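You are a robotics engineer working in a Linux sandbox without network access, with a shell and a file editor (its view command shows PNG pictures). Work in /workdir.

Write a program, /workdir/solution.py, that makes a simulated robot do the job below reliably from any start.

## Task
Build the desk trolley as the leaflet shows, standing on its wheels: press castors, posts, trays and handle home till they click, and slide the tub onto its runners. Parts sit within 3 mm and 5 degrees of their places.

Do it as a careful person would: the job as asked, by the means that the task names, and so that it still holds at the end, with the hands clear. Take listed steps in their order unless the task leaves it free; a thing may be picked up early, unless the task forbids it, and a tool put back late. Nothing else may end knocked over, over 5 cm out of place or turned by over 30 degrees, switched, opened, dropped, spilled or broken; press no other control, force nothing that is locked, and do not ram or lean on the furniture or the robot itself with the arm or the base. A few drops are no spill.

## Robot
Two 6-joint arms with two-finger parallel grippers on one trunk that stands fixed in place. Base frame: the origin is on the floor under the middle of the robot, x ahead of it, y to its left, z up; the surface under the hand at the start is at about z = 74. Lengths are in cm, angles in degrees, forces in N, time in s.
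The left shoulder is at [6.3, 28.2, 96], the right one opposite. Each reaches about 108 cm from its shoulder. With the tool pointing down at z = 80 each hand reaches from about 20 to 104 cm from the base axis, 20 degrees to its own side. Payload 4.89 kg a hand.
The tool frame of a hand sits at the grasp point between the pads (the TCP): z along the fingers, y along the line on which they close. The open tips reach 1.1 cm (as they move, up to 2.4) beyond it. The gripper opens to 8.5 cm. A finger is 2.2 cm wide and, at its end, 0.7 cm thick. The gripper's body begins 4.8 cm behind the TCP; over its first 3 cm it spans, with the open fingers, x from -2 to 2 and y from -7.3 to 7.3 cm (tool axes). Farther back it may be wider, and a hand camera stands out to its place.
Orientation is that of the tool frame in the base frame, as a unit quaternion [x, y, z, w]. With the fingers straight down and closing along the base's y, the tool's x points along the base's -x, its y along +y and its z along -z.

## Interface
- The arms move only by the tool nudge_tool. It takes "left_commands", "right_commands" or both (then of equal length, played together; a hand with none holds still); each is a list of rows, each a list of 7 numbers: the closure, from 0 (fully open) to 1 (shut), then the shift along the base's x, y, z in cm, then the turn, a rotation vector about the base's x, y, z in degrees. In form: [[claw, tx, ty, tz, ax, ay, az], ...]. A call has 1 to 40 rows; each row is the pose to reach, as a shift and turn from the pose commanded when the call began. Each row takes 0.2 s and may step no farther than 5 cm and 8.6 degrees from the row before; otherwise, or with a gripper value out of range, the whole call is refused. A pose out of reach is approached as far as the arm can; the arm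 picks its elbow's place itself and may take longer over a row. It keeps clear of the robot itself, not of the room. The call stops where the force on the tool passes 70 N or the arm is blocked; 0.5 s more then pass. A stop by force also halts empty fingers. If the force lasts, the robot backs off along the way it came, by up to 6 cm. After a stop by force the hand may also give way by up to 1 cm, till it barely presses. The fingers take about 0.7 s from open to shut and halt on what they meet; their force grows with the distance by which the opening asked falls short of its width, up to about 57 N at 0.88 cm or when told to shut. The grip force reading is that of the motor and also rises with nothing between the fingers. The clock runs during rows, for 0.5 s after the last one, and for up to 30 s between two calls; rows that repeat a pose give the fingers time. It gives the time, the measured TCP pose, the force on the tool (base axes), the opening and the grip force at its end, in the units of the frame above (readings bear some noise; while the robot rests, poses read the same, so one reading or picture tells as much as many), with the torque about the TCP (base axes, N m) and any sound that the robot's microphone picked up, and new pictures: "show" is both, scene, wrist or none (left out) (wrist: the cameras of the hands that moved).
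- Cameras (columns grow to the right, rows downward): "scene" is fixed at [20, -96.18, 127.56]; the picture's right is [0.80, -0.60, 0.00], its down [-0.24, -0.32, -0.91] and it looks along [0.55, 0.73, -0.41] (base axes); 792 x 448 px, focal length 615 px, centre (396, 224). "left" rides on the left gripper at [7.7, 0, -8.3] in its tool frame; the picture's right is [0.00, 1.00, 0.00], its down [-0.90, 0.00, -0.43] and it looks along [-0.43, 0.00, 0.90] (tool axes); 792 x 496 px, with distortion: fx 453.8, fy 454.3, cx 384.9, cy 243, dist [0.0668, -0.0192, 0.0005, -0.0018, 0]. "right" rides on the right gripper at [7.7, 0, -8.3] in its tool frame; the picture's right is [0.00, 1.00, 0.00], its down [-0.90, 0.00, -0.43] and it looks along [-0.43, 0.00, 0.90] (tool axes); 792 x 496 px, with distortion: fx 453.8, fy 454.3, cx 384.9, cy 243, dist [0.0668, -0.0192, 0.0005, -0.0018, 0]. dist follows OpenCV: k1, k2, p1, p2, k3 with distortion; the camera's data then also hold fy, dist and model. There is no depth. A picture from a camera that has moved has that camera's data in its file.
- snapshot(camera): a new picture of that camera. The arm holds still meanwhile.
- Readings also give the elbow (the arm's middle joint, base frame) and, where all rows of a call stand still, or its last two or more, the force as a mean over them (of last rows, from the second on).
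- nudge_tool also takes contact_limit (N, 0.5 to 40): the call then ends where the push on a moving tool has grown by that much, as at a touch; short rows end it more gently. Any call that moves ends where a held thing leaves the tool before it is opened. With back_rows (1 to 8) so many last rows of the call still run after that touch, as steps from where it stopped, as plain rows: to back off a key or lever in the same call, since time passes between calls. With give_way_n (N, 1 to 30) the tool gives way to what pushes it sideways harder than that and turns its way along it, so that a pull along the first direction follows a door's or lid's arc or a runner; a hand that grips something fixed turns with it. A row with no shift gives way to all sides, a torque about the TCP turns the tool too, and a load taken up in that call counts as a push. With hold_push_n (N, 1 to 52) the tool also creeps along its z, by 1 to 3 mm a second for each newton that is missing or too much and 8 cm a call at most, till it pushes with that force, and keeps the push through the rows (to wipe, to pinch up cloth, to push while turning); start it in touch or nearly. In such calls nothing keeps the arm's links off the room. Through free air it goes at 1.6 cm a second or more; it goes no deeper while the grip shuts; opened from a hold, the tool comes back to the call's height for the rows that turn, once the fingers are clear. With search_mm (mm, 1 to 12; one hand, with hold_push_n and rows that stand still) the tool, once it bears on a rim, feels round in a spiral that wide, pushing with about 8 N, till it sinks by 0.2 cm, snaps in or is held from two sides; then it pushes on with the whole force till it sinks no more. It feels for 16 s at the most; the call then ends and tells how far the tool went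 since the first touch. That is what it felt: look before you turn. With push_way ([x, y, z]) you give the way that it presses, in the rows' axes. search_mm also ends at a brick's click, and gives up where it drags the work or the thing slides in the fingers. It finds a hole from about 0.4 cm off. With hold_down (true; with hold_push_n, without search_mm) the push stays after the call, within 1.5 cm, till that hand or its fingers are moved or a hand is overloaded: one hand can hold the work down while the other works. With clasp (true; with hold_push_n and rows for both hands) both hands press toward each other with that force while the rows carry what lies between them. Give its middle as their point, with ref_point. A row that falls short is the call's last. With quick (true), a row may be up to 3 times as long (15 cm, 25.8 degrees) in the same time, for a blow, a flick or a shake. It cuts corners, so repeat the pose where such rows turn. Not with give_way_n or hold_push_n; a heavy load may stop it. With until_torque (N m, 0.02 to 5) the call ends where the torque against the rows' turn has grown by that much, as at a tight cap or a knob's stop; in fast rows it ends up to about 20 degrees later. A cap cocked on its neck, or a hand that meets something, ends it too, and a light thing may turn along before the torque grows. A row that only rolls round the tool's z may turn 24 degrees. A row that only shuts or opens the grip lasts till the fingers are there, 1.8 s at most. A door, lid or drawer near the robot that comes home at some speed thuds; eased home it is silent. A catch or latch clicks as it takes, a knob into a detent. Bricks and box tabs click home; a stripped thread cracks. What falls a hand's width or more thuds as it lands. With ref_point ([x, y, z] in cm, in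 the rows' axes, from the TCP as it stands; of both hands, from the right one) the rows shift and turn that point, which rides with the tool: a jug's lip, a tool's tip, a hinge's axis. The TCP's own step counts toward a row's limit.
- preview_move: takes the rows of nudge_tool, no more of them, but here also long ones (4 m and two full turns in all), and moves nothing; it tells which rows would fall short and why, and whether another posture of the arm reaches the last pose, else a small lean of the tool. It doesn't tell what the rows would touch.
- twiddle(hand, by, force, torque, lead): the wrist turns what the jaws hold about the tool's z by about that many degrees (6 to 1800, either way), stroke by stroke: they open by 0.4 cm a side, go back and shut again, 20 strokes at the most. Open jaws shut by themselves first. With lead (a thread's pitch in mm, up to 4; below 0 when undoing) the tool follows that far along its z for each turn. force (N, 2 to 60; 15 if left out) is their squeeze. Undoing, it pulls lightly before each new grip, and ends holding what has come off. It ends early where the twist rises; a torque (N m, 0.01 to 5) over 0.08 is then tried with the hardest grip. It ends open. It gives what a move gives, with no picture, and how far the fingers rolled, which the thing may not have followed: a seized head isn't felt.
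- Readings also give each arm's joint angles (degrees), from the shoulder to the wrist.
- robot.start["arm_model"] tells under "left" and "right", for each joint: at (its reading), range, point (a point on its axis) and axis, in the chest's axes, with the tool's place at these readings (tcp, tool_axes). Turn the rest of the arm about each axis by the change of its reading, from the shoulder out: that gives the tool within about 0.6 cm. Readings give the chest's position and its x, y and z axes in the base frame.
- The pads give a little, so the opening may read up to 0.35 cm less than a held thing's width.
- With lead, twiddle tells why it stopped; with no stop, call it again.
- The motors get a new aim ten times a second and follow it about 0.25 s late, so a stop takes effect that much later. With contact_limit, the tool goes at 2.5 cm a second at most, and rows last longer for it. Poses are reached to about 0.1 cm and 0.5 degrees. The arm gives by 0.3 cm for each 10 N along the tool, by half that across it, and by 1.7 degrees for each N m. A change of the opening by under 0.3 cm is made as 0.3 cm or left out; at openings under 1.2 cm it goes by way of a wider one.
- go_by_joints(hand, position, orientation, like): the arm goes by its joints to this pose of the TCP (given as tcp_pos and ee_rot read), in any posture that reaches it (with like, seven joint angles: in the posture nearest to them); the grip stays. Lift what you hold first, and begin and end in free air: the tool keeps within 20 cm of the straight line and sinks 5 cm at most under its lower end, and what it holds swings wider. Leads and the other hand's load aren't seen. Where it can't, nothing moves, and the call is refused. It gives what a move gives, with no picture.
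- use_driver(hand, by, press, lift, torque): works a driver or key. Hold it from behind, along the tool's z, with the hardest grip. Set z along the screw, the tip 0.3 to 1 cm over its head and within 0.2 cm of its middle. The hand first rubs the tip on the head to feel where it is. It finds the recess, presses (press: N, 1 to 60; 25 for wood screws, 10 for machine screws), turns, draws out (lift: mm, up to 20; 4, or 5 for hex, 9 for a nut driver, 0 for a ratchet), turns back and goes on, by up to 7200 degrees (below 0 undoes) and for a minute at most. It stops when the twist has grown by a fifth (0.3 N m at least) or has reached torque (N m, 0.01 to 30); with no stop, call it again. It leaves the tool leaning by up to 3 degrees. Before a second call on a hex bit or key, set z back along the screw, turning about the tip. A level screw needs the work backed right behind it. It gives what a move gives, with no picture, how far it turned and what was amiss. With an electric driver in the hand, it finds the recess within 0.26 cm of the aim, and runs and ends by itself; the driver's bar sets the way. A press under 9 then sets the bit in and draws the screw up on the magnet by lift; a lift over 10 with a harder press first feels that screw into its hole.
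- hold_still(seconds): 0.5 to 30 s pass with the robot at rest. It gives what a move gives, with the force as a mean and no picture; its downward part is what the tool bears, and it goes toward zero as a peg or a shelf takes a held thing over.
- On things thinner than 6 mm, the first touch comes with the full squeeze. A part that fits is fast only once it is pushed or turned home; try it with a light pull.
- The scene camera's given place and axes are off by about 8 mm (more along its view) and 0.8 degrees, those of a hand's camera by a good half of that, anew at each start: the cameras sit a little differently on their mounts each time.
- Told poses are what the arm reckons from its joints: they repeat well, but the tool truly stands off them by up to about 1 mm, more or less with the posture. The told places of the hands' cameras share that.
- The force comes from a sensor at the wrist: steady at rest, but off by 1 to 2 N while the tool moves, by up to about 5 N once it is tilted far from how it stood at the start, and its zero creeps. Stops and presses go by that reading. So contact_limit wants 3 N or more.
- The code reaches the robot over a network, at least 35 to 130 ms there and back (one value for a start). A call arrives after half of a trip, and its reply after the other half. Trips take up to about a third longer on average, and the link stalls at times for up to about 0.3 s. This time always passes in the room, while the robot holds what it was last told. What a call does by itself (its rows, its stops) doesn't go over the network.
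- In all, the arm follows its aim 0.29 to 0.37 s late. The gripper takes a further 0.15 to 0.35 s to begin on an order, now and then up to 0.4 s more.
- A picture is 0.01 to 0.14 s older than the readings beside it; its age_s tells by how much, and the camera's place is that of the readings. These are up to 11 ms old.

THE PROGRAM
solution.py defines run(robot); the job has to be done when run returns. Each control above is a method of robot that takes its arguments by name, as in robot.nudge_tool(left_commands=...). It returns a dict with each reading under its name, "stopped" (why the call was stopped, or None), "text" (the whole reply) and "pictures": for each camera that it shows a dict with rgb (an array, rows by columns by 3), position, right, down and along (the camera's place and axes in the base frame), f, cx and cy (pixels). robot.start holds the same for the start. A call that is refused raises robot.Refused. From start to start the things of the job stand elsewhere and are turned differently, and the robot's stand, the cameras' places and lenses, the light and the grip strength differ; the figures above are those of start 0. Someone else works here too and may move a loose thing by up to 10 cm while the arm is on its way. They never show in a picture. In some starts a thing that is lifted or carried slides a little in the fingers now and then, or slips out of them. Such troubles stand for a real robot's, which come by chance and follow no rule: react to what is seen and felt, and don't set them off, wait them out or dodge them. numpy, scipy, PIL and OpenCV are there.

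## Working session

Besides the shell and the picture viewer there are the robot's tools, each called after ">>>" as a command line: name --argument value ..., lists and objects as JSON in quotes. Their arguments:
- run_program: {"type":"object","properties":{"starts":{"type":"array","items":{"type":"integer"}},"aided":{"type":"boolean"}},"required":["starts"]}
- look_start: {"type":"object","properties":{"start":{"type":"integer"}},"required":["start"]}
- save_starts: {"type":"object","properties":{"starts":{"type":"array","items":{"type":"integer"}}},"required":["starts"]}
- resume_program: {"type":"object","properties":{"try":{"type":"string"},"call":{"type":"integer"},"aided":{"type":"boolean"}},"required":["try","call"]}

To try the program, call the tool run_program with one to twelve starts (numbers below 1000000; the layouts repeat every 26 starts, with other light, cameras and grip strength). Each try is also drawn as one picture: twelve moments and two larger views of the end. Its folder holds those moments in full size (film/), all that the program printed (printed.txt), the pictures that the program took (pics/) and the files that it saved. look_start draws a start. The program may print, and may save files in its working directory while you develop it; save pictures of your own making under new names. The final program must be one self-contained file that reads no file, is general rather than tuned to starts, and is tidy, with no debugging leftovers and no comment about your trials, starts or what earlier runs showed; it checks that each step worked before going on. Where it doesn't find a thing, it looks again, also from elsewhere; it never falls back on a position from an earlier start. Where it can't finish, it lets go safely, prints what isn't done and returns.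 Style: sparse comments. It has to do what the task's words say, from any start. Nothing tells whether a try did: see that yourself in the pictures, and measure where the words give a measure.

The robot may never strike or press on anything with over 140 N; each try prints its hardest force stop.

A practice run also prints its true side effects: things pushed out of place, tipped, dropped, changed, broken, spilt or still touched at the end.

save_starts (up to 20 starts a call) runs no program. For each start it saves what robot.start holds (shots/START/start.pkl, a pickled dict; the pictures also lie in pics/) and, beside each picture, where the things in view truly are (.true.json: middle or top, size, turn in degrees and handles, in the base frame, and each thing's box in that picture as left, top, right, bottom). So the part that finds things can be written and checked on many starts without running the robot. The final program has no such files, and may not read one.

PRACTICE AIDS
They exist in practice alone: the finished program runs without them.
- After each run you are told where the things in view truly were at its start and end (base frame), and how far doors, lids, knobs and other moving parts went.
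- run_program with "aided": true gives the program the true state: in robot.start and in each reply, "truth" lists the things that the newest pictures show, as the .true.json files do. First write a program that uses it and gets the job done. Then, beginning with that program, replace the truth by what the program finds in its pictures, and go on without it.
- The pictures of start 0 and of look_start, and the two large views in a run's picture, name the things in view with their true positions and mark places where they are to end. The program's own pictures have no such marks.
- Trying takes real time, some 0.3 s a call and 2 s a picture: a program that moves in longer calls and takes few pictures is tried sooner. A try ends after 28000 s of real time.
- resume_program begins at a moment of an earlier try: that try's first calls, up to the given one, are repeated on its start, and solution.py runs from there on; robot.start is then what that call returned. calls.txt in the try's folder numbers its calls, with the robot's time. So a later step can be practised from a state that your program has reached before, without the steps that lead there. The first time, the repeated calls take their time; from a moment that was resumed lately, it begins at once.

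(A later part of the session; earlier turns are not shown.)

```bash
cd /workdir; cat src/h_look.py; grep -n 'rolled' src/*.py dev/*.py
```

```text
# ---------------------------------------------------------------- taking stock

KIT = {"castor": 4, "post": 8, "shelf": 1, "top": 1, "handle": 1, "tub": 1}
SHAPES = {"castor": castor_shape(), "post": post_shape(), "shelf": tray_shape("shelf"), "top": tray_shape("top"),
          "handle": handle_shape(), "tub": tub_shape()}
SWIVEL = Shape().rod(0 * Z, (WHEELS_HIGH - STUB - 0.1) * Z, 2.4, 0, (0, 0))
STANDING = [0.5, 0.5, 0.08, 0.1, 0.1, 2]


def new_part(name, T=None):
    return Thing(name, SHAPES[name], T, (BLACK, GREY) if name == "castor" else (CREAM,))


def racked(thing):
    return thing.name == "post" and thing.T[2, 2] > 0.99 and abs(thing.T[2, 3] - TABLE - BLOCKS[0][2]) < 0.3


class Looker(Mover):
    """Keeps track of the loose parts, and of the trolley, whose axes are those of its base."""

    def __init__(self, robot):
        super().__init__(robot)
        self.trolley = Thing("base", tray_shape("base"))
        self.wanted = dict(KIT)
        self.table = self.leaflet = None
        self.holders, self.wheel_seats = [], []
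        self.scatter = 0.0
        self.calibrated = self.rolled = self.upset = False

    def parts(self, *names):
        return [thing for thing in self.things if thing.name in (names or KIT)]

    @property
    def upright(self):
        return self.trolley.T[2, 2] > 0

    @property
    def deck(self):
        """The pose of the trolley's highest tray, in its axes."""
        return pose(None, TIER * (2 - self.wanted["shelf"] - self.wanted["top"]) * Z)

    def levelled(self, T):
        """The trolley's pose as it must be on the table: on its wheels, or on its rim."""
        level = flat(*T[:2, 3], TABLE + WHEELS_HIGH, heading(T[:3, 0]))
        return level if T[2, 2] > 0 else shifted(level, (RIM - WHEELS_HIGH) * Z) @ UPSIDE_DOWN

    def sweep(self):
        """Pictures of the whole table from above; from a little elsewhere each further time."""
        views, scatter, self.scatter = [], self.scatter, 3.0
        for arm, ys in ((self.right, (-8, -32, -56)), (self.left, (-6, 14, 34))):
            self.park(self.other(arm))
            self.spread(arm, OPEN)
            for x, y, pitch in [(70, y, 4) for y in ys] + [(97, y, 24) for y in ys[::-1]]:
                point = (x, y, TABLE) + scatter * self.random.uniform(-1, 1, 3)
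                poses = [self.drawn_in(arm, sighting(point, distance, 0.5 * arm.bearing(point), pitch))
                         for distance in (44, 49, 54)]
                free = self.clearance(arm, poses) > 1.5
                if free.any():
                    self.travel(arm, poses[int(free.argmax())])
                    views.append(self.look(arm))
        return views

    def circle(self, arm, point):
        """Pictures of one spot from many sides, with the hand rolled both ways."""
        views = []
        for distance, yaw, pitch, roll in ((30, 0, 15, 0), (29, 0, 20, 85), (27, 40, 42, 0), (23, 0, 40, 0),
                                           (27, -40, 42, 0), (29, 0, 20, -85), (25, 0, 0, 0)):
            poses = [sighting(point, distance + back, arm.bearing(point) + yaw, pitch + more, roll)
                     for back in (0, 4, 8) for more in (0, 8, 16, 24)]
            free = self.clearance(arm, poses) > 1.5
            if free.any():
                self.travel(arm, poses[int(free.argmax())])
                views.append(self.look(arm))
        return views

    def calibrate(self):
        """Finds how the hand cameras sit on their mounts, from pictures of the trays."""
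        room = Thing("room", Shape().box((45, -95, 60), (130, 70, 86), 0).box((90, -50, 60), (130, 35, 90), 0)
                     .box((96, -50, 60), (130, 35, 102), 0), np.eye(4))
        self.things, self.holders = [room], []
        for arm in self.arms:
            arm.camera = Camera()
        trays = [self.trolley, new_part("shelf"), new_part("top")]
        wide = self.sweep()
        found = find_trays(wide, trays, (), [0.6, 0.6, 0.8, 0.05, 0.05, 4], 1)
        if not found:
            raise Trouble("the three trays are not in view")
        for tray, fit in zip(trays, found):
            tray.T = resting(tray.shape, fit.T)
        room.reshape(Shape().box((45, -95, 60), (130, 70, 85), 0))
        self.things = [room, find_table(wide)[1]]
        close = []
        for arm in (self.left, self.right):
            self.park(self.other(arm))
            close += self.circle(arm, self.trolley.middle)
        self.align_cameras(trays, wide, close)
        self.table, self.leaflet = find_table(wide)
        self.things = [self.table, self.leaflet, self.trolley]
        self.take_stock(wide + close)
        self.calibrated = True

    def align_cameras(self, trays, wide, close):
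        mounts = [kind(arm.camera) for arm in self.arms for kind in (Mount, Offset)]
        fits = [tray.fit([1, 1, 0.02, 0.05, 0.05, 3]) for tray in trays]
        for fit, tray in zip(fits, trays):
            fit.views = wide + close if tray is self.trolley else best_views(wide, tray, 4)
        adjust(wide + close, fits, ((30, True), (22, True)) + COARSE + FINE[2:], mounts)
        for fit, tray in zip(fits, trays):
            tray.T = fit.T
        if fits[0].score < TRUSTED:
            raise Trouble("the cameras don't agree on the base")

    def find_trolley(self, views):
        trolley = self.trolley
        trolley.T = self.levelled(trolley.T)
        others = bodies(self.things, trolley)
        if confirm(views, trolley, STANDING, others):
            return
        sides = [np.eye(4)] * (not self.wanted["castor"]) + [UPSIDE_DOWN] * (self.wanted["post"] == KIT["post"])
        trays, body, fits = self.parts(*LARGE), trolley.core[trolley.core[:, 2] > 0], []
        for side in sides:
            height = self.levelled(side)[2, 3] - TABLE + (2.2 + self.deck[2, 3]) * (side[2, 2] > 0)
            spots = [T @ side for T in find_rectangles(views, (20.9, 13.9), height, (CREAM,), 3, trays)]
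            spots += search(views, trolley, body[::2], trolley.middle[:2], 22,
                            spun([side[:3, :3]], 5)[:36], (0,), 2, trays, 0.6)
            for T in spots:
                poses = [self.levelled(T @ flat(0, 0, 0, yaw)) for yaw in (0, 180)]
                poses.sort(key=lambda T: apart(T, trolley.T)[1])
                fits.append(best_fit(views, trolley, poses[:2 - self.wanted["top"]], LYING, others))
        lying = [thing for thing in trays if thing.middle[2] < TABLE + 4]
        fits = [fit for fit in fits if fit.score > TRUSTED and room_for(trolley, [fit.T], lying)[0] > -0.9]
        if not fits:
            raise Trouble("the trolley is not in view")
        trolley.T = max(fits, key=lambda fit: fit.score - apart(fit.T, trolley.T)[0] / 100).T
        self.rolled |= self.upright

    def take_stock(self, views):
        """Checks the things that are known against the views, and seeks the parts that are missing."""
        there = lambda thing: thing.name != "castor" and confirm(views, thing, LYING, bodies(self.things, thing))
        stood, riders = self.trolley.T, []
        for thing in self.holders + self.parts():
            if not there(thing):
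                self.things.remove(thing)
                riders += [thing] * bool(room_for(thing, [thing.T], [self.trolley])[0] < 0)
        self.holders = [thing for thing in self.holders if thing in self.things]
        self.find_trolley(views)
        for thing in riders:
            thing.T = self.trolley.T @ inv(stood) @ thing.T
            if thing.name in KIT and there(thing):
                self.things.append(thing)
        missing = lambda name: self.wanted[name] - len(self.parts(name))
        known = lambda: self.things[1:]
        trays = [new_part(name) for name in ("shelf", "top") if missing(name)]
        for tray, fit in zip(trays, find_trays(views, trays, known()) if trays else ()):
            self.note(tray.name, fit)
        if missing("tub"):
            self.note("tub", find_tub(views, new_part("tub"), known()))
        for size in BLOCKS:
            if all(holder.size != size for holder in self.holders):
                found = find_block(views, size, known())
                self.holders += found
                self.things += found
                if found and size == BLOCKS[0]:
                    self.things += find_racked_posts(views, found[0], known())[:max(missing("post"), 0)]
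        for corner in CORNERS:
            if missing("post") > 0 and self.upright:
                seat = self.trolley.T @ self.deck @ pose(None, corner + (RIM + 0.4) * Z)
                self.note("post", find_in_socket(views, new_part("post"), seat, known()))
        free = open_table(self.table, self.leaflet)
        for name in ("handle", "post"):
            while missing(name) > 0 and self.note(name, find_slender(views, new_part(name), known(), free)):
                pass
        for tray in [new_part("shelf", self.trolley.T @ self.deck)] + self.parts(*LARGE):
            while missing("post") > 0 and self.note("post", find_inside(views, new_part("post"), tray, known())):
                pass
        for name in (*LARGE, "handle", "post"):
            if missing(name) > 0:
                self.seek(name, cream_spots(views, known(), free))
        if missing("castor") > 0:
            self.things += find_castors(views, known() + self.wheels(), free, missing("castor"))
        if missing("castor") > 0:
            self.seek("castor", dark_spots(views, known() + self.wheels(), free, 3))

    def seek(self, name, spots):
        """Looks from close by at spots that have the colour of a missing part."""
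        for xy in spots:
            if len(self.parts(name)) < self.wanted[name]:
                R, shape = turn(Y, 0 if name in LARGE else 90), SHAPES[name]
                self.things.append(new_part(name, resting(shape, pose(R, (*xy, 0) - R @ shape.middle))))
                try:
                    self.examine(self.things[-1])
                except Trouble:
                    self.things.pop()

    def wheels(self):
        return [Thing("wheel", SWIVEL, self.trolley.T @ seat, (BLACK, GREY)) for seat in self.wheel_seats]

    def note(self, name, fit):
        if fit and fit.score > TRUSTED:
            self.things.append(new_part(name, fit.T))
            return True

    def watch(self, arm, P, but=None, eyes=(), pitches=(38, 52, 64, 75), distances=(23, 29, 36)):
        """A picture with the points in sight, taken from another side than the eyes."""
        centre = P.mean(0)
        poses = np.array([sighting(centre, distance, arm.bearing(centre) + yaw, pitch)
                          for distance in distances for pitch in pitches for yaw in range(-105, 106, 15)])
        lenses = (poses @ LENS)[:, :3, 3]
        cost = arm.strain(poses) + np.linalg.norm(lenses - centre, axis=1) / 20
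        cost += np.linalg.norm(poses[:, :3, 3] - arm.T[:3, 3], axis=1) / 80
        for eye in eyes:
            cost += 1.5 * (unit(lenses - centre) @ unit(eye - centre)) ** 2
        other = self.other(arm)
        things = self.around(arm, [] if other.grasp else [other])
        screens = [(inv(thing.T), thing) for thing in things if thing is not but and thing is not self.table]
        queue = [(cost[k], False, k) for k in np.nonzero(np.isfinite(cost))[0]]
        heapq.heapify(queue)
        tries = 0
        while queue and tries < 6:
            value, judged, k = heapq.heappop(queue)
            if not judged:
                hidden = np.zeros(len(P), bool)
                for back, thing in screens:
                    eye, Q = apply(back, lenses[k]), apply(back, P)
                    if thing.crate.hides(eye, Q).any():
                        hidden |= thing.shape.hides(eye, Q)
                heapq.heappush(queue, (value + 3 * hidden.mean(), True, k))
            elif self.clearance(arm, poses[[k]], things, care=4)[0] > 3:
                tries += 1
                if self.route(arm, poses[k], things)[0]:
                    self.travel(arm, poses[k])
                    return self.look(arm)
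        raise Trouble("there is no free place to look from")

    def nearer(self, thing):
        return min(self.arms, key=lambda arm: math.dist(arm.shoulder, thing.middle))

    def inspect(self, thing):
        """A closer look before a part is taken; a large one needs it only once something has gone wrong."""
        if not racked(thing) and (thing.name not in LARGE or self.upset):
            self.examine(thing)

    def examine(self, thing):
        """Finds from close by how a part lies."""
        arm, views, P = self.nearer(thing), [], apply(thing.T, thing.core[::1 + len(thing.core) // 40])
        distances = (19, 24, 31) if thing.name == "castor" else (36, 42) if thing.name in LARGE else (23, 29, 36)
        for pitches in ((10, 25, 40), (45, 58), (45, 58)):
            views.append(self.watch(arm, P, thing, [view.eye for view in views], pitches, distances))
        rest = [other for other in self.things[1:] if other is not thing]
        if thing.name == "castor":
            return self.inspect_castors(views, thing)
        if thing.name in LARGE:
            thing.T = fit_fallen(views, thing, rest).T
        if not confirm(views, thing, LOOSE, bodies(rest)):
            thing.T = fit_loose(views, thing, thing.middle[:2], rest).T
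            if not confirm(views, thing, LOOSE, bodies(rest), FINE):
                raise Trouble(f"the {thing.name} is not where it was")
        if thing.name == "post" and thing.T[2, 2] < 0.99:
            thing.T = pose(frame(thing.T[:3, 2], np.cross(Z, thing.T[:3, 2])), thing.T[:3, 3])

    def inspect_castors(self, views, first):
        """Finds a castor afresh, and with it those that lie close by."""
        off = lambda castor, spot=first.middle: math.dist(castor.middle, spot)
        near = sorted((castor for castor in self.parts("castor") if off(castor) < 6), key=off)
        known = [thing for thing in self.things[1:] if thing not in near] + self.wheels()
        free = open_table(self.table, self.leaflet) & (np.linalg.norm(PLAN - first.middle[:2], axis=2) < 7)
        found = find_castors(views, known, free, len(near))
        if not found:
            raise Trouble("the castor is not where it was")
        unseen = sorted(near, key=lambda old: min(off(new, old.middle) for new in found))[len(found):]
        for old, new in zip([castor for castor in near if castor not in unseen], sorted(found, key=off)):
            old.T = new.T
        if first in unseen:
            raise Trouble("the castor is not where it was")

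    def locate_trolley(self, arm):
        corners = apply(self.levelled(self.trolley.T), CORNERS)
        self.find_trolley([self.watch(arm, corners, self.trolley, pitches=(15, 28, 40), distances=(29, 34, 40))])

src/h_look.py:28:        self.calibrated = self.rolled = self.upset = False
src/h_look.py:64:        """Pictures of one spot from many sides, with the hand rolled both ways."""
src/h_look.py:135:        self.rolled |= self.upright
src/j_job.py:280:        """A trolley that has rolled may have a wheel turned inward, and tips under the push unless it is held."""
src/j_job.py:287:            done = self.press(arm, np.inf if self.rolled else goal[2, 3] - 0.5)
dev/drop2.py:8:    self.rolled|=RNG[1]; FUSE[0]=None
dev/e8.py:14:    x.move(h,R=ry(-90)@DOWN); show(robot,'half'); x.move(h,R=R1); show(robot,'rolled'); look(x,h,'f_rolled')
dev/rec.py:100:    return dict(bare=dict(s.without_posts.__dict__),offs=[a.camera.offset for a in s.arms],more=dict(wheel_seats=list(s.wheel_seats),tub_off=s.tub_off,rolled=s.rolled),grasps=[a.grasp and a.grasp.__dict__.copy() for a in s.arms],step=STEP[0],wanted=dict(s.wanted),things=[{k:(dict(v.__dict__) if k=='shape' else v) for k,v in t.__dict__.items() if k!='crate'} for t in s.things],
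```

```bash
cd /workdir; cat src/f_robot.py; cat src/e_parts.py
```

```text
# ---------------------------------------------------------------- moving

OPEN = 8.5
TRUNK = 22.8, 30
KNUCKLES = np.array([(0, 5.7, -8.5, 1.2), (0, -5.7, -8.5, 1.2), (0, 0, -12.8, 4.0), (0, 0, -9, 4.0),
                     (8, 0, -9.8, -2.2)])
FOREARM_END = 7.9
LINK_RADII = np.array([8.9, 5.7, 6.7, 5.7, 5.4])
LINK, ALONG = portions(np.array([5, 1, 7, 3, 3]))
ALONG = ALONG + 0.5 / np.bincount(LINK)[LINK, None]
LINK_BALLS = np.eye(6)[LINK] * (1 - ALONG) + np.eye(6)[LINK + 1] * ALONG


def backed(T, by):
    return shifted(T, -by * T[:3, 2])


def off_trunk(corners):
    return np.maximum(corners[:, -1, 0] - TRUNK[0], np.abs(corners[:, -1, 1]) - TRUNK[1])


def carried(points, poses):
    return points[:, :3] @ poses[:, :3, :3].transpose(0, 2, 1) + poses[:, None, :3, 3]


def off_itself(poses, corners):
    """How far the wrist keeps from the trunk, and the hand from its own forearm."""
    fold = np.linalg.norm(carried(KNUCKLES, poses) - corners[:, None, 3], axis=2) - KNUCKLES[:, 3] - FOREARM_END
    return np.minimum(fold.min(1), off_trunk(corners))


def nearest(P, r, things, care):
    """For each set of balls, its least distance from the things, up to care."""
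    lo, hi = (P - r[:, None]).min(1), (P + r[:, None]).max(1)
    least = np.full(len(P), float(care))
    for thing in things:
        corners = thing.corners()
        near = ((lo < corners.max(0) + care) & (hi > corners.min(0) - care)).all(1)
        if near.any():
            least[near] = np.minimum(least[near], (thing.distance(P[near], r + care) - r).min(1))
    return least


def room_for(thing, poses, things, care=3.0):
    others = [other for other in things if other is not thing]
    return nearest(carried(thing.balls, np.asarray(poses)), thing.balls[:, 3], others, care)


class Arm:
    def __init__(self, name):
        self.name, self.side = name, 1 if name == "left" else -1
        self.camera = Camera()
        self.claw, self.aim, self.short = 0.0, None, False
        self.grasp = self.load = self.hold = self.lay = None
        self.held_width = self.swing = 0.0

    def read(self, reply):
        get = lambda key: reply[self.name + "_" + key]
        self.T = pose(Rotation.from_quat(get("ee_rot")).as_matrix(), get("tcp_pos") + self.camera.offset)
        self.force, self.width = np.array(get("ft_force")), float(get("grip_width"))
        if self.load:
            self.load.T = self.T @ self.hold

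    @property
    def gap(self):
        return round(max(self.width, 0.0), 1)

    @property
    def shoulder(self):
        return SHOULDER * (1, -self.side, 1)

    @property
    def rest(self):
        return pose(leaning(-10 * self.side, 10), (46, 46 * self.side, 104))

    def bearing(self, point):
        return heading(point - self.shoulder)

    def reaches(self, poses):
        return leeway(joints(self.side, poses)) >= 0

    def strain(self, poses):
        """A cost that grows toward the arm's limits, and is infinite at them."""
        q = joints(self.side, poses)
        spare = np.minimum(leeway(q), 6 * off_itself(np.asarray(poses), skeleton(self.side, q)[1]))
        return np.where(spare > 2, np.maximum(1 - spare / 15, 0) ** 2, np.inf)

    def things(self, T=None, width=None):
        """The hand and the links as things in the other arm's way."""
        T = self.T if T is None else T
        points = skeleton(self.side, joints(self.side, [T]))[1][0]
        links = Shape()
        for a, b, r in zip(points, points[1:], LINK_RADII):
            links.rod(a - 0.85 * r * unit(b - a), b + 0.85 * r * unit(b - a), r)
        return [Thing("hand", hand_shape(self.gap if width is None else width), T), Thing("links", links, np.eye(4))]


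class Mover:
    """The two arms among the things on the table."""

    def __init__(self, robot):
        self.robot = robot
        self.left, self.right = self.arms = [Arm(name) for name in HANDS]
        self.things = []
        self.snapped = False
        self.random = np.random.default_rng(1)
        self.read(robot.start)
        for arm in self.arms:
            arm.aim = arm.T

    def other(self, arm):
        return self.right if arm is self.left else self.left

    def read(self, reply):
        for arm in self.arms:
            arm.read(reply)
        self.snapped |= any(line.startswith("heard") and ("snap" in line or "click" in line)
                            for line in reply["text"].split("\n"))
        for arm in self.arms:
            if arm.load and arm.width < 0.6 * arm.held_width:
                name, arm.load = arm.load.name, None
                raise Trouble(f"the {name} slipped out of the fingers")

    def pause(self):
        self.read(self.robot.hold_still(seconds=0.5))

    def look(self, arm):
        picture = self.robot.snapshot(camera=arm.name)["pictures"][arm.name]
        screens = [(hand_shape(arm.gap, False), arm.T)] + [thing.body for thing in self.other(arm).things()]
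        return View(picture, arm.camera, screens)

    def follow(self, arm, poses, **options):
        """Runs through the poses; gives the reason if it was stopped."""
        poses = list(poses)
        while poses:
            rows = []
            for T in poses[:40]:
                row = np.hstack([arm.claw, T[:3, 3] - arm.aim[:3, 3], turn_vector(T[:3, :3] @ arm.aim[:3, :3].T)])
                if rows and (np.linalg.norm(row[4:] - rows[-1][4:]) > 8.4 or np.linalg.norm(row[4:]) > 150):
                    break
                rows.append(row)
            try:
                reply = self.robot.nudge_tool(**{arm.name + "_commands": np.array(rows).tolist()}, **options)
            except self.robot.Refused as refusal:
                raise Trouble(f"a move was refused: {refusal}")
            aim, poses = poses[len(rows) - 1], poses[len(rows):]
            arm.read(reply)
            arm.short = "out of reach" in reply["text"] and max(apart(arm.T, aim)) > 0.8
            stopped = reply["stopped"] or arm.short and "out of reach"
            arm.aim = arm.T if stopped else aim
            self.read(reply)
            if stopped:
                return stopped

    def slide(self, arm, T, step=3.0, touch=None):
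        """Straight to T. With touch, only till the push has grown by so much; tells whether it got there."""
        options = {"contact_limit": touch} if touch else {}
        for _ in range(3):
            stopped = self.follow(arm, [*course(arm.side, arm.aim, T, step), T], **options)
            if not stopped or "left the tool" not in stopped:
                break
        return not stopped

    def shift(self, arm, by, step=3.0, touch=None):
        return self.slide(arm, shifted(arm.aim, by), step, touch)

    def settle(self, arm, goal, touch=None):
        """In free air: to goal as the joints read it. Tells whether the hand is there."""
        for _ in range(3):
            far, bent = apart(arm.T, goal)
            arm.aim = arm.T
            if far < 0.04 and bent < 0.2:
                return True
            if not self.slide(arm, goal, 1.5, touch if far > 0.3 else None):
                return False
        far, bent = apart(arm.T, goal)
        return far < 0.2 and bent < 1.0

    def relax(self, arm):
        """Takes the push off without moving."""
        self.slide(arm, arm.T)

    def spread(self, arm, width):
        claw = float(np.clip(1 - width / OPEN, 0, 1))
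        if claw != arm.claw:
            arm.claw = claw
            for _ in range(4):
                before = arm.width
                if "force" in (self.follow(arm, [arm.aim] * 3) or ""):
                    raise Trouble("the fingers met something")
                if abs(arm.width - before) < 0.05 or abs(arm.width - width) < 0.15:
                    break

    def around(self, arm, skip=()):
        """The things in an arm's way; skip may name the other arm too."""
        other = self.other(arm)
        return [thing for thing in self.things if thing not in skip] + ([] if other in skip else other.things())

    def clearance(self, arm, poses, things=None, width=None, care=3.0, anyway=False):
        """For each pose, how near the arm comes to the things; -99 if out of reach. With no width: as it is now."""
        poses, things = np.asarray(poses), self.around(arm) if things is None else things
        q = joints(arm.side, poses)
        corners = skeleton(arm.side, q)[1]
        good = (leeway(q) >= 0) & (off_itself(poses, corners) > 0) | anyway
        result = np.full(len(poses), -99.0)
        balls = filling(hand_shape(arm.gap if width is None else width), 0.3)
        if arm.load and width is None:
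            balls = np.vstack([balls, np.column_stack([apply(arm.hold, arm.load.balls[:, :3]), arm.load.balls[:, 3]])])
        if good.any():
            P = np.concatenate([carried(balls, poses[good]), LINK_BALLS @ corners[good]], 1)
            r = np.concatenate([balls[:, 3], LINK_RADII[LINK]])
            result[good] = nearest(P, r, [thing for thing in things if thing is not arm.load], care)
        return result

    def drawn_in(self, arm, T):
        """The pose moved toward the shoulder till it is in reach."""
        toward = unit((arm.shoulder - T[:3, 3]) * (1, 1, 0))
        poses = [shifted(T, toward * d) for d in range(0, 40, 2)]
        return poses[int(np.argmax(arm.reaches(poses)))]

    def routes(self, arm, A, B):
        """Plain and low ways first, unless the robot has just cut one short."""
        raised = lambda T, z: self.drawn_in(arm, shifted(T, (z - T[2, 3]) * Z))
        if not arm.short:
            yield [B]
            for high in max(A[2, 3], B[2, 3]) + np.array([0, 4, 8, 13, 19, 26, 34]):
                up, over = raised(A, high), raised(B, high)
                for low in np.arange(A[2, 3], min(high - 2, A[2, 3] + 13), 4) if arm.load else ():
                    yield [raised(A, low), over, B]
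                yield [up, over, B]
                if arm.load and apart(A, B)[1] > 45:
                    yield [up, pose(B[:3, :3], up[:3, 3]), over, B]
                for shares in itertools.product((0.6, 0.8, 1), (0.7, 0.55, 0.4), (0.3, 0.7)) if arm.load else ():
                    corner = A[:3, 3] + (over[:3, 3] - A[:3, 3]) * shares
                    yield [raised(A, min(A[2, 3] + 2, high)), pose(B[:3, :3], corner), over, B]
        middle = course(arm.side, A, B, 4.0)
        back = [shifted(backed(T, 5), 5 * Z) for T in (A, B)]
        aside = lambda T, far: shifted(T, far * self.random.uniform((-1, -0.4, -0.2), (0.4, 1, 1)) * (1, arm.side, 1))
        for k in range(60):
            via = aside(middle[self.random.integers(len(middle))], 28)
            yield [back[0], via, back[1], B] if k % 2 else [via, B]
        for k in range(120):
            yield [aside(A, 25), *[aside(arm.rest, 12)] * (k % 2), aside(B, 20), B]

    def route(self, arm, goal, things):
        """Stops on a way to goal that keeps well off the things, and the poses along it."""
        start = arm.aim
        trunk_room = lambda poses: off_trunk(skeleton(arm.side, joints(arm.side, poses))[1]) / 2
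        ends = self.clearance(arm, [start, goal], things, anyway=np.array([True, False]))
        trunk_ends = trunk_room([start, goal])
        cramped = self.clearance(arm, [start], [])[0] < 0
        best = -np.inf, None, None
        for stops in self.routes(arm, start, goal) if ends[1] >= 0 else ():
            stops = [b for a, b in zip([start] + stops, stops) if max(apart(a, b)) > 0.01 or b is goal]
            path = np.concatenate([course(arm.side, a, b, 2.0) for a, b in zip([start] + stops, stops)])
            q = joints(arm.side, [start, *path])
            if np.abs(np.diff(q, axis=0)).max() > 25 or leeway(q).min() < min(leeway(q)[0], 0) - 0.5:
                continue
            if arm.load and path[:, 0, 3].min() < min(start[0, 3], goal[0, 3], self.table.edge + 8) - 1:
                continue
            near = np.array([np.linalg.norm(path[:, :3, 3] - T[:3, 3], axis=1) for T in (start, goal)])
            wanted = lambda ends: (np.clip(ends, -1, 2)[:, None] - 0.25 + 0.12 * near).min(0).clip(None, 2.0)
            room = self.clearance(arm, path, things, anyway=np.arange(len(path)) < 3 * cramped)
            spare = np.minimum(room - wanted(ends), trunk_room(path) - wanted(trunk_ends)).min()
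            if spare > best[0] and room.min() > np.clip(ends[0] - 0.1, -3, 0.3):
                best = spare, stops, path
            if best[0] >= 0:
                break
        return best[1:]

    def make_way(self, arm, poses):
        """Parks the other arm if it is idle and near any of the poses."""
        other = self.other(arm)
        if not other.grasp and self.clearance(arm, poses, other.things(), care=4, anyway=True).min() < 3:
            self.park(other)

    def travel(self, arm, goal, first=True):
        """To goal through free air; with first, an idle other arm has to make way."""
        other = self.other(arm)
        if first and not other.grasp:
            path = self.route(arm, goal, self.around(arm, [other]))[1]
            if path is not None:
                self.make_way(arm, path)
        for _ in range(6):
            stops = self.route(arm, goal, self.around(arm))[0]
            if stops and all(self.slide(arm, T, 3.0 if arm.load else 4.5) for T in stops):
                break
            if stops and not arm.short:
                raise Trouble("the arm met something on its way")
            if first and not other.grasp:
                self.park(other)
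        else:
            raise Trouble("there is no free way for the arm")
        if apart(arm.T, goal)[0] > 0.2 or apart(arm.T, goal)[1] > 0.7:
            self.pause()
        arm.aim = arm.T

    def park(self, arm):
        for up in (0, 8, 16):
            T = shifted(arm.rest, up * Z)
            if self.clearance(arm, [T])[0] > 2:
                return self.travel(arm, T, False) if apart(arm.T, T)[0] > 1 else None
# ---------------------------------------------------------------- the parts

CORNERS = np.array([(9.2, 5.7, 0), (9.2, -5.7, 0), (-9.2, -5.7, 0), (-9.2, 5.7, 0)])
WALL_X, WALL_Y, WALL, RIM, FLOOR = 10.34, 6.85, 0.64, 2.6, 0.55
STUB, RUNNER = 1.32, 1.1
STEM, WHEEL, WHEEL_WIDTH = 1.1, 1.425, 2.68
AXLE = np.array([0.885, 0, 2.34])
POST, SPIGOT, TIER = 8.55, 1.15, 10.11
WHEELS_HIGH = STUB + AXLE[2] + WHEEL
BAR = np.array([2.37, 0, 4.71])
TUB_RIM, TUB_WALL, TUB_HANGS, TUB_SAG = 3.6, 5.84, 0.55, 3.3


def tray_shape(kind):
    """A tray, open side up, from the middle of its underside."""
    s = Shape().box((0.3 - WALL_X, 0.3 - WALL_Y, 0.03), (WALL_X - 0.3, WALL_Y - 0.3, FLOOR), 0)
    for k in (-1, 1):
        for out, far, along in ((k * X, WALL_X, 4.15 * Y), (k * Y, WALL_Y, 7.65 * X)):
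            foot, top = far * out, (RIM - 0.03) * Z
            s.box(foot + 0.03 * (Z - out) - 1.08 * along, foot - (WALL - 0.03) * out + top - 0.03 * Z + 1.08 * along, 0)
            for edge, inward in ((foot, Z - out), (foot + top, -Z - out), (foot + top - WALL * out, out - Z)):
                s.rounded(edge - along, edge + along, inward, 0.12)
            s.line(foot - WALL * out + FLOOR * Z - along, foot - WALL * out + FLOOR * Z + along, 0.2)
        if kind == "top":
            s.box((k * 7.1, -6.2, 0), (k * 6.8, 6.2, -RUNNER), 0.5)
            s.box((k * 6.8, -6.2, -0.8), (k * 5.98, 6.2, -RUNNER), 0.5)
    for c in CORNERS:
        s.rod(c, c + RIM * Z, 1.43, caps=(0, 0)).ring(c, Z, 1.42).ring(c + RIM * Z, Z, 1.41)
        if kind != "top" or c[0] > 0:
            s.ring(c + RIM * Z, Z, 0.8, 3)
        if kind == "base":
            s.rod(c, c - STUB * Z, 0.82, caps=(0.3, 1)).ring(c - STUB * Z, Z, 0.384, 3)
        else:
            s.ring(c, Z, 1.0, 2)
    return s


@functools.cache
def castor_shape():
    """From the seat of its collar, with the stem toward -z."""
    s = Shape().rod(-STEM * Z, 0 * Z, 0.38, 3, (1, 0)).rod(0 * Z, 0.34 * Z, 0.735, 2)
    s.rod(0.34 * Z, 1.3 * Z, 0.69, 3, (0, 0), r_end=0.6)
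    s.rod(AXLE - 1.33 * Y, AXLE + 1.33 * Y, WHEEL, caps=(1.5, 1.5))
    s.rod((0.92, -1.32, 2.22), (0.92, 1.32, 2.22), 1.52, caps=(0.3, 0.3))
    return s.ring(AXLE - 1.33 * Y, Y, 0.956, 2).ring(AXLE + 1.33 * Y, Y, 0.956, 2)


@functools.cache
def post_shape():
    """From its shoulder, with the spigot toward -z."""
    s = Shape().rod(0 * Z, POST * Z, 1.01, caps=(1, 0)).rod(-SPIGOT * Z, 0 * Z, 0.8, caps=(1, 0))
    return s.ring(POST * Z, Z, 0.98).ring(POST * Z, Z, 0.8, 2)


def about_axle(degrees):
    return swung(np.eye(4), turn(Y, degrees), AXLE)


LEG = np.array([(0, 5.7, 1.1), (0, 5.7, 2.19), (1.41, 5.7, 3.99), (2.13, 5.26, 4.53), (2.37, 4.44, 4.71)])


@functools.cache
def handle_shape():
    """From between the seats of its collars, with the pegs toward -z, leaning toward +x."""
    s = Shape().rod(LEG[-1], LEG[-1] @ MIRROR, 0.8, caps=(0, 0))
    for leg in (LEG, LEG @ MIRROR):
        seat = leg[0] * (1, 1, 0)
        s.rod(seat, leg[0], 1.02, caps=(1, 0.5)).rod(seat - 1.13 * Z, seat, 0.8, caps=(1, 0))
        for a, b in zip(leg, leg[1:]):
            s.rod(a, b, 0.8, caps=(0, 0))
    return s


@functools.cache
def tub_shape(rim=1.0):
    """From the middle of its underside; the flanges toward +-x ride on the runners. rim weighs their edges."""
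    s, top, under = Shape().box((-5.35, -5.3, 0.03), (5.35, 5.3, 0.5), 0), TUB_RIM * Z, (TUB_RIM - 0.23) * Z
    flange, mouth, body = np.array([(6.6, 6.2, 0), (5.69, 5.64, 0), (5.89, TUB_WALL, 0)])
    for k in (-1, 1):
        for out, along in ((k * X, Y), (k * Y, X)):
            s.box((flange - 0.03) * (out - along) + under + 0.02 * Z,
                  mouth * out + (flange - 0.03) * along + top - 0.02 * Z, 0)
            s.box((body - 0.03) * out - (body - 1.0) * along + 0.5 * Z, mouth * out + (body - 1.0) * along + under, 0)
            for size, z, inward, r in ((flange, top, -Z - out, 0.08), (flange, under, Z - out, 0.08),
                                       (mouth, top, out - Z, 0.05)):
                s.rounded(size * (out - along) + z, size * (out + along) + z, inward, r, rim, 0)
            s.rounded(body * (out - 0.82 * along), body * (out + 0.82 * along), Z - out, 0.56, 2, 0)
        for out in np.array([(k, -1, 0), (k, 1, 0)]):
            s.rounded(body * out + 0.5 * Z, body * out + under, -out, 1.08, 3, 0)
            s.box((body - 1.2) * out + 0.3 * Z, (body - 0.36) * out + under, 0)
    return s


def fingertip(width):
    """How far the tips reach beyond the TCP at this opening."""
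    return 2.35 - 5.7 * (1 - np.sqrt(1 - (max(width / 2 - 0.55, 0) / 5.7) ** 2))


@functools.cache
def hand_shape(width, camera=True):
    s, tip, gap = Shape(), fingertip(width), width / 2
    for k in (-1, 1):
        s.box((-1.1, k * gap, tip - 3.75), (1.1, k * (gap + 0.7), tip))
        s.box((-0.7, k * (gap + 0.5), tip - 3.75), (0.7, k * (gap + 1.35), tip - 0.6))
        s.box((-1.4, k * (gap + 0.1), tip - 5.6), (1.4, k * (gap + 2.8), tip - 3.7))
        s.rod((0, k * (gap + 2.0), tip - 4.8), (0, k * (4.9 + 0.08 * width), -7.2 - 0.25 * width), 1.2)
        s.rod((0, k * (gap + 0.9), tip - 5.0), (0, k * 1.3, -8), 1.1)
    s.box((-2, -4.2, -10.5), (2, 4.2, -4.9)).rod(-22 * Z, -10 * Z, 4.0).box((-5.4, -1.7, -12), (-2.9, 1.7, -8.2))
    if camera:
        s.box((6.0, -1.9, -11.7), (10.1, 1.9, -7.8)).rod((3.5, 0, -12.3), (7.5, 0, -10.3), 0.9)
    return s


@functools.cache
def filling(shape, least):
    return shape.balls(least)


class Thing:
    def __init__(self, name, shape, T=None, colours=(CREAM,)):
        self.name, self.T, self.colours = name, T, colours
        self.reshape(shape)

    def reshape(self, shape):
        self.shape, self.bounds = shape, shape.bounds()
        self.crate = Shape().box(*self.bounds, 0)

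    @property
    def balls(self):
        return filling(self.shape, 0.5)

    @property
    def core(self):
        return filling(self.shape, 0.8)[:, :3]

    @property
    def body(self):
        return self.shape, self.T

    @property
    def middle(self):
        return apply(self.T, (self.bounds[0] + self.bounds[1]) / 2)

    def corners(self, grow=0.0):
        return apply(self.T, list(itertools.product(*zip(self.bounds[0] - grow, self.bounds[1] + grow))))

    def fit(self, spread, **more):
        return Fit(self.shape, self.T, spread, self.colours, **more)

    def distance(self, P, within=np.inf):
        """Signed distances; those beyond within are only bounded from below."""
        P = apply(inv(self.T), P)
        d = np.maximum(self.bounds[0] - P, P - self.bounds[1]).max(-1)
        near = d < within
        if near.any():
            d[near] = self.shape.distance(P[near])
        return d
```

```bash
cd /workdir; ls runs/082_start429; grep -nE '== step|!!' runs/082_start429/log.txt | head -60; cat /tmp/o.py; cat dev/drop2.py
```

```text
calls.txt
film
film.png
log.txt
pics
pics.bin
pics.pkl
printed.txt
solution.py
states.pkl
2:[53 p25 28s] == step 1 wall 196
12:[98 p31 32s] == step 2 wall 274
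21:[140 p37 37s] == step 3 wall 347
30:[181 p43 42s] == step 4 wall 407
39:[222 p49 46s] == step 5 wall 469
64:[294 p58 50s] == step 6 wall 582
80:[358 p65 52s] == step 7 wall 667
89:[389 p68 54s] == step 8 wall 708
105:[450 p75 56s] == step 9 wall 802
115:[486 p80 58s] == step 10 wall 850
138:[581 p95 69s] !! fetch the shelf slipped out of the fingers pics [94] scores [0.8]
156:[686 p120 82s] == step 11 wall 1151
166:[730 p124 83s] !! approach the base is not where it was pics [123] scores [0.17]
178:[792 p140 89s] !! poke the post didn't click home pics [139] scores [0.63]
189:[832 p155 93s] !! approach there is no free way for the arm pics [154] scores [0.76]
201:[896 p171 98s] !! poke the post didn't click home pics [170] scores [0.58]
213:[957 p187 102s] !! poke the post didn't click home pics [186] scores [0.56]
225:[1019 p203 106s] !! poke the post didn't click home pics [202] scores [0.76]
235:[1059 p219 110s] !! approach the post is not where it was pics [218] scores [0.34]
236:[1059 p219 110s] !! persist giving up pics [218] scores [0.34]
DROPS={'castor':0.35,'shelf':0.9,'top':0.9,'tub':0.9,'handle':0.9}; ROLLED=0
# practice only: lets go of parts while they are carried, to exercise the recovery
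DROPS={'post':0.6}; ROLLED=0.5
DROPPED=set(); RNG=[]; FUSE=[None]
_take=Builder.take
def take(self,arm,thing,grasp):
    _take(self,arm,thing,grasp)
    if not RNG: RNG.append(np.random.default_rng(int(abs(arm.T[:3,3].sum())*1000))); RNG.append(RNG[0].random()<ROLLED); log('ROLLED',RNG[1])
    self.rolled|=RNG[1]; FUSE[0]=None
    if STEP[0] not in DROPPED:
        DROPPED.add(STEP[0])
        if RNG[0].random()<DROPS.get(thing.name,0): FUSE[0]=int(RNG[0].integers(2,18))
Builder.take=take
_f2=Builder.follow
def follow(self,arm,poses,**k):
    poses=list(poses)
    if FUSE[0] is not None and arm.load and not k:
        if FUSE[0]<len(poses)-1:
            n=FUSE[0]; FUSE[0]=None; thing=arm.load; w=arm.width
            if n: _f2(self,arm,poses[:n])
            log('DROP',show(thing)); arm.claw=1-(w+1.2)/OPEN
            _f2(self,arm,poses[n:n+3]); self.spread(arm,0); log('   still held?',arm.width)
            return _f2(self,arm,poses[n+3:])
        FUSE[0]-=len(poses)-1
    return _f2(self,arm,poses,**k)
Builder.follow=follow
_m2=Builder.measure
def measure(self,*a,**k): FUSE[0]=None; return _m2(self,*a,**k)
Builder.measure=measure
TRUTH={}
_look2=Mover.look
def look(self,arm):
    v=_look2(self,arm)
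    for t in self.robot.last.get('truth') or []:
        if t.get('centre') is not None: TRUTH[t['name'],tuple(np.round(t['centre']))]=t
    return v
Mover.look=look
_rec=Builder.recover
def recover(self):
    TRUTH.clear()
    try: _rec(self)
    finally:
        ts=[(n.split()[-1],t['centre'],t.get('yaw'),t.get('tilt')) for (n,_),t in TRUTH.items()]
        log('     TRUE posts',sum(t[0]=='post' for t in ts),[t for t in ts if t[0]=='base' or t[0] in DROPS and not (t[0]=='post' and (t[3] or 0)<3 and min(abs(t[1][2]-z) for z in (79.5,85.4,95.5))<0.3)])
Builder.recover=recover
```

```bash
cd /workdir; cat dev/rec.py
```

```text
import pickle, time, traceback
MAXCALL=MAXSTEP=1e9; WATCH=(); VERBOSE=JOINTS=0; SEEN=set(); PICS=[]; LOG=open('log.txt','w'); CALLS=[0]; BIN=open('pics.bin','wb')
def P4(T): return '(%.2f %.2f %.2f y%.1f t%.1f)'%(*T[:3,3],heading(T[:3,0]),angle(T[:3,2],Z))
def log(*a): print(f'[{CALLS[0]} p{len(PICS)} {time.process_time():.0f}s]',*a,file=LOG,flush=True)
class Done(BaseException): pass
T0=time.time()
class Spy:
    def __init__(s,r): s.r=r; s.start=r.start; s.Refused=r.Refused
    def __getattr__(s,k):
        f=getattr(s.r,k)
        def g(**kw):
            if CALLS[0]>=MAXCALL: raise Done
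            CALLS[0]+=1; r=f(**kw); s.last=r
            if VERBOSE and k!='snapshot': log(k,{a:(len(v),np.round(v[-1],1).tolist()) if 'comm' in a else v for a,v in kw.items()},r['text'][:VERBOSE].replace('\n',' | '))
            for h,sd in (('left',1),('right',-1)):
                if h+'_commands' in kw:
                    qr=np.delete(np.array(r[h+'_joint angles']),2); qm=joints(sd,[pose(Rotation.from_quat(r[h+'_ee_rot']).as_matrix(),r[h+'_tcp_pos'])])[0]
                    if np.abs(qr-qm).max()>6 or JOINTS: log('   JOINTS',h,qr.round(0),'model',qm.round(0),np.round(r[h+'_tcp_pos'],1),len(kw[h+'_commands']),'t',r['t'],r['text'].split('\n')[0][:150]*(not r['text'].startswith('t:')))
            if r.get('stopped'): h='left' if 'left_commands' in kw else 'right'; log('   STOP',r['stopped'].replace('stopped in ','').replace('the force on the tool changed by as much as was asked','touch')[:31],r[h+'_tcp_pos'],r[h+'_ft_force'])
            for l in r['text'].split('\n'):
                if 'out of reach' in l: h='left' if 'left_commands' in kw else 'right'; log('   TEXT',l.replace('out of reach, approached as far as the arm can','')[:200],r[h+'_tcp_pos'],r[h+'_joint angles'])
            for l in r['text'].split('\n'):
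                if l.startswith('heard'): log('  ',l)
            return r
        return g
_look=Mover.look
def look(self,arm):
    v=_look(self,arm); p=dict(self.robot.last['pictures'][arm.name]); b=cv2.imencode('.png',p['rgb'],[cv2.IMWRITE_PNG_COMPRESSION,1])[1]; p['rgb']=(BIN.tell(),b.size); BIN.write(b.tobytes()); BIN.flush()
    v.n=len(PICS)
    if WATCH:
        tr=self.robot.last.get('truth') or []
        log('     truth',arm.name,[(t['name'][:12],t.get('centre'),t.get('yaw'),t.get('tilt')) for t in tr if any(w in t['name'] for w in WATCH)])
    PICS.append(dict(pic=p,cam=arm.name,T={a.name:a.T for a in self.arms},w={a.name:a.width for a in self.arms},err=arm.camera.error,off=arm.camera.offset,cast=arm.camera.cast,things=[(t.name,t.T) for t in self.things],wanted=dict(self.wanted),call=CALLS[0],fits=[])); return v
Mover.look=look
_adjust=adjust
def adjust(views,fits,*a,**k):
    r=_adjust(views,fits,*a,**k); LAST[:]=[views,fits]; return r
LAST=[[],[]]
_refit=refit; _register=register
def refit(views,*a,**k):
    r=_refit(views,*a,**k); LAST[:]=[views,[r]]; return r
def register(views,*a,**k):
    r=_register(views,*a,**k); LAST[:]=[views,r]; return r
def keep():
    for v in LAST[0]: PICS[v.n]['fits']+=[(f.shape.__dict__,f.T,f.score) for f in LAST[1]]
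    return 'pics',[v.n for v in LAST[0]],'scores',[round(float(f.score),2) for f in LAST[1]]
def show(x):
    if isinstance(x,Arm): return x.name
    if isinstance(x,Thing): return x.name+(P4(x.T) if x.T is not None else '')
    if isinstance(x,np.ndarray): return P4(x) if x.shape==(4,4) else str(x.round(2)) if x.size<5 else ''
    if isinstance(x,Grasp): return f'G(w{x.width:.1f} o{x.opening} c{x.cost:.2f})'
    if isinstance(x,Plan): return f'Plan({x.cost:.2f} {x.arm.name} {show(x.grasp)})'
    if isinstance(x,(str,int,bool,float,type(None),np.bool_)): return str(x)
    return ''
def traced(name,after=None,before=True):
    f=getattr(Builder,name)
    def g(self,*a,**k):
        if before: log(name,*map(show,a))
        try: r=f(self,*a,**k)
        except Trouble as t:
            if not getattr(t,'told',0): t.told=1; log('!!',name,t,*(keep() if LAST else ()))
            raise
        if after: log('  ',name,'->',*after(self,r,*a))
        return r
    setattr(Builder,name,g)
for n in 'mount_castor mount_post mount_tray mount_handle hang_tub push_tub turn_over carry_base move_trolley coax rub clear_way drag make_room clear_away recover put_aside hand_over steady poke set_down fetch persist'.split(): traced(n,before=n not in('fetch','persist'))
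traced('take_stock',lambda s,r,*a:[show(t) for t in s.things[2:] if t.name!='holder' and not (t.name=='post' and t.T[2,2]>0.99)]+[len(s.holders),len(s.parts('post'))],False)
traced('steady',lambda s,r,*a:[show(s.trolley),*keep()],False)
traced('examine',lambda s,r,t:[show(t),*keep()],False)
traced('approach',lambda s,r,arm,t,g,sp:[arm.name,show(t),show(g),'tool',P4(arm.T),*keep()],False)
traced('close',lambda s,r,arm,*a:[arm.width],False)
traced('measure',lambda s,r,arm,*a:[show(arm.load),show(s.trolley),'hold',np.round(arm.hold[:3,3],2),'swing %.1f'%arm.swing if arm.grasp.swings else '',*keep()],False)
traced('seen_hold',lambda s,r,arm:[P4(arm.T@r),P4(inv(arm.hold)@r),np.round(turn_vector(r[:3,:3]@arm.hold[:3,:3].T),2),*keep()],False)
traced('enter',lambda s,r,*a:[r],False)
traced('leaning_posts',lambda s,r:[*[(apply(inv(LAST[1][0].T)@f.T,POST*Z)-c-(s.deck[2,3]+RIM+POST)*Z).round(2) for c,f in zip(CORNERS,LAST[1][1:])],len(r),show(s.trolley),*keep()],False)
traced('bear_on',lambda s,r,arm,f:[P4(arm.T),(arm.force-s.unloaded).round(1)],False)
traced('lay_in',lambda s,r,*a:[P4(inv(s.trolley.T@r[1])@r[0].T),*keep()],False)
traced('locate_tub',lambda s,r,*a:[P4(inv(s.trolley.T@TUB_HOME)@s.tub.T),show(s.trolley),*keep()],False)
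traced('locate_trolley',lambda s,r,*a:[show(s.trolley),*keep()],False)
traced('insert',lambda s,r,arm,*a:[(arm.T[:3,3]-r[:3,3]).round(2),(arm.force-s.unloaded).round(1),'tool',P4(arm.T)],False)
_follow=Builder.follow
def follow(self,arm,poses,**k):
    r=_follow(self,arm,poses,**k)
    if k.get('contact_limit')==20: log('   dip',(arm.T[:3,3]-poses[-1][:3,3]+(0,0,.3 if arm.load.name=='post' else .65)).round(2),(arm.force-self.unloaded).round(1))
    return r
Builder.follow=follow
_relax=Builder.relax
def relax(self,arm):
    log('   relax',P4(arm.T),(arm.force-getattr(self,'unloaded',0)).round(1),self.snapped); _relax(self,arm)
Builder.relax=relax
_travel=Builder.travel
def travel(self,arm,goal,*a):
    A=arm.aim
    try: _travel(self,arm,goal,*a)
    except Trouble: log('   travel',arm.name,P4(A),'->',P4(goal),self.clearance(arm,[A,goal]).round(2),'other',P4(self.other(arm).T)); STATES['t%d'%CALLS[0]]=dump(self),goal; raise
    if apart(arm.T,goal)[0]>0.3 or apart(arm.T,goal)[1]>1.5: log('   SHORT',arm.name,P4(A),'->',P4(goal),'at',P4(arm.T),'other',P4(self.other(arm).T))
Builder.travel=travel
STATES={}; STEP=[0]; RESUME=None
def dump(s):
    return dict(bare=dict(s.without_posts.__dict__),offs=[a.camera.offset for a in s.arms],more=dict(wheel_seats=list(s.wheel_seats),tub_off=s.tub_off,rolled=s.rolled),grasps=[a.grasp and a.grasp.__dict__.copy() for a in s.arms],step=STEP[0],wanted=dict(s.wanted),things=[{k:(dict(v.__dict__) if k=='shape' else v) for k,v in t.__dict__.items() if k!='crate'} for t in s.things],
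                arms=[(a.camera.error,a.camera.cast,a.claw,a.T,a.width) for a in s.arms])
def restore(s,d):
    s.wanted=dict(d['wanted']); s.things=[]
    for t in d['things']:
        sh=Shape(); sh.__dict__.update(t['shape']); sh.tubes=[k if len(k)==6 else (*k,np.zeros(3)) for k in sh.tubes]; th=Thing(t['name'],sh); th.__dict__.update({k:v for k,v in t.items() if k!='shape'}); s.things.append(th)
        if th.name in SHAPES: th.reshape(SHAPES[th.name])
    s.table,s.leaflet,s.trolley=s.things[:3]; s.holders=s.parts('holder'); s.__dict__.update(d.get('more',{})); s.tub=(s.parts('hanging tub') or [None])[0]
    if 'bare' in d: s.without_posts=Shape(); s.without_posts.__dict__.update(d['bare'])
    for a,o in zip(s.arms,d.get('offs',[])): a.camera.offset=o
    for a,g in zip(s.arms,d.get('grasps',[])): a.grasp=g and Grasp(g['T'],g['width'],g['opening'])
    for a,(e,c,claw,T,w) in zip(s.arms,d['arms']): a.camera.error,a.camera.cast,a.claw,a.T,a.aim,a.width=e,c,claw,T,T,w
_persist=Builder.persist; _calibrate=Builder.calibrate; SKIP=[0]
def persist(self,step,*a):
    if step==self.calibrate: return _persist(self,step)
    STEP[0]+=1
    if STEP[0]<SKIP[0]: return
    STATES[CALLS[0]]=dump(self); log('== step',STEP[0],'wall %.0f'%(time.time()-T0))
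    if STEP[0]>MAXSTEP: raise Done
    return _persist(self,step,*a)
def calibrate(self):
    if not RESUME: return _calibrate(self)
    d=pickle.load(open(f'/workdir/runs/{RESUME[0]}/states.pkl','rb'))[RESUME[1]]; restore(self,d); self.scatter=3.0; self.calibrated=True; SKIP[0]=d['step']; CALLS[0]=RESUME[1]
Builder.persist=persist; Builder.calibrate=calibrate
_run=run
def run(robot):
    if 'left_tcp_pos' not in robot.start: robot.start=robot.hold_still(seconds=0.5)
    try: _run(Spy(robot))
    except Done: pass
    except Exception: log(traceback.format_exc()); print(traceback.format_exc()[-600:])
    finally: log('end'); pickle.dump(PICS,open('pics.pkl','wb')); pickle.dump(STATES,open('states.pkl','wb'))
traced('find_in_hand',lambda s,r,arm:[P4(r),'was',show(s.trolley),*keep()],False)
```

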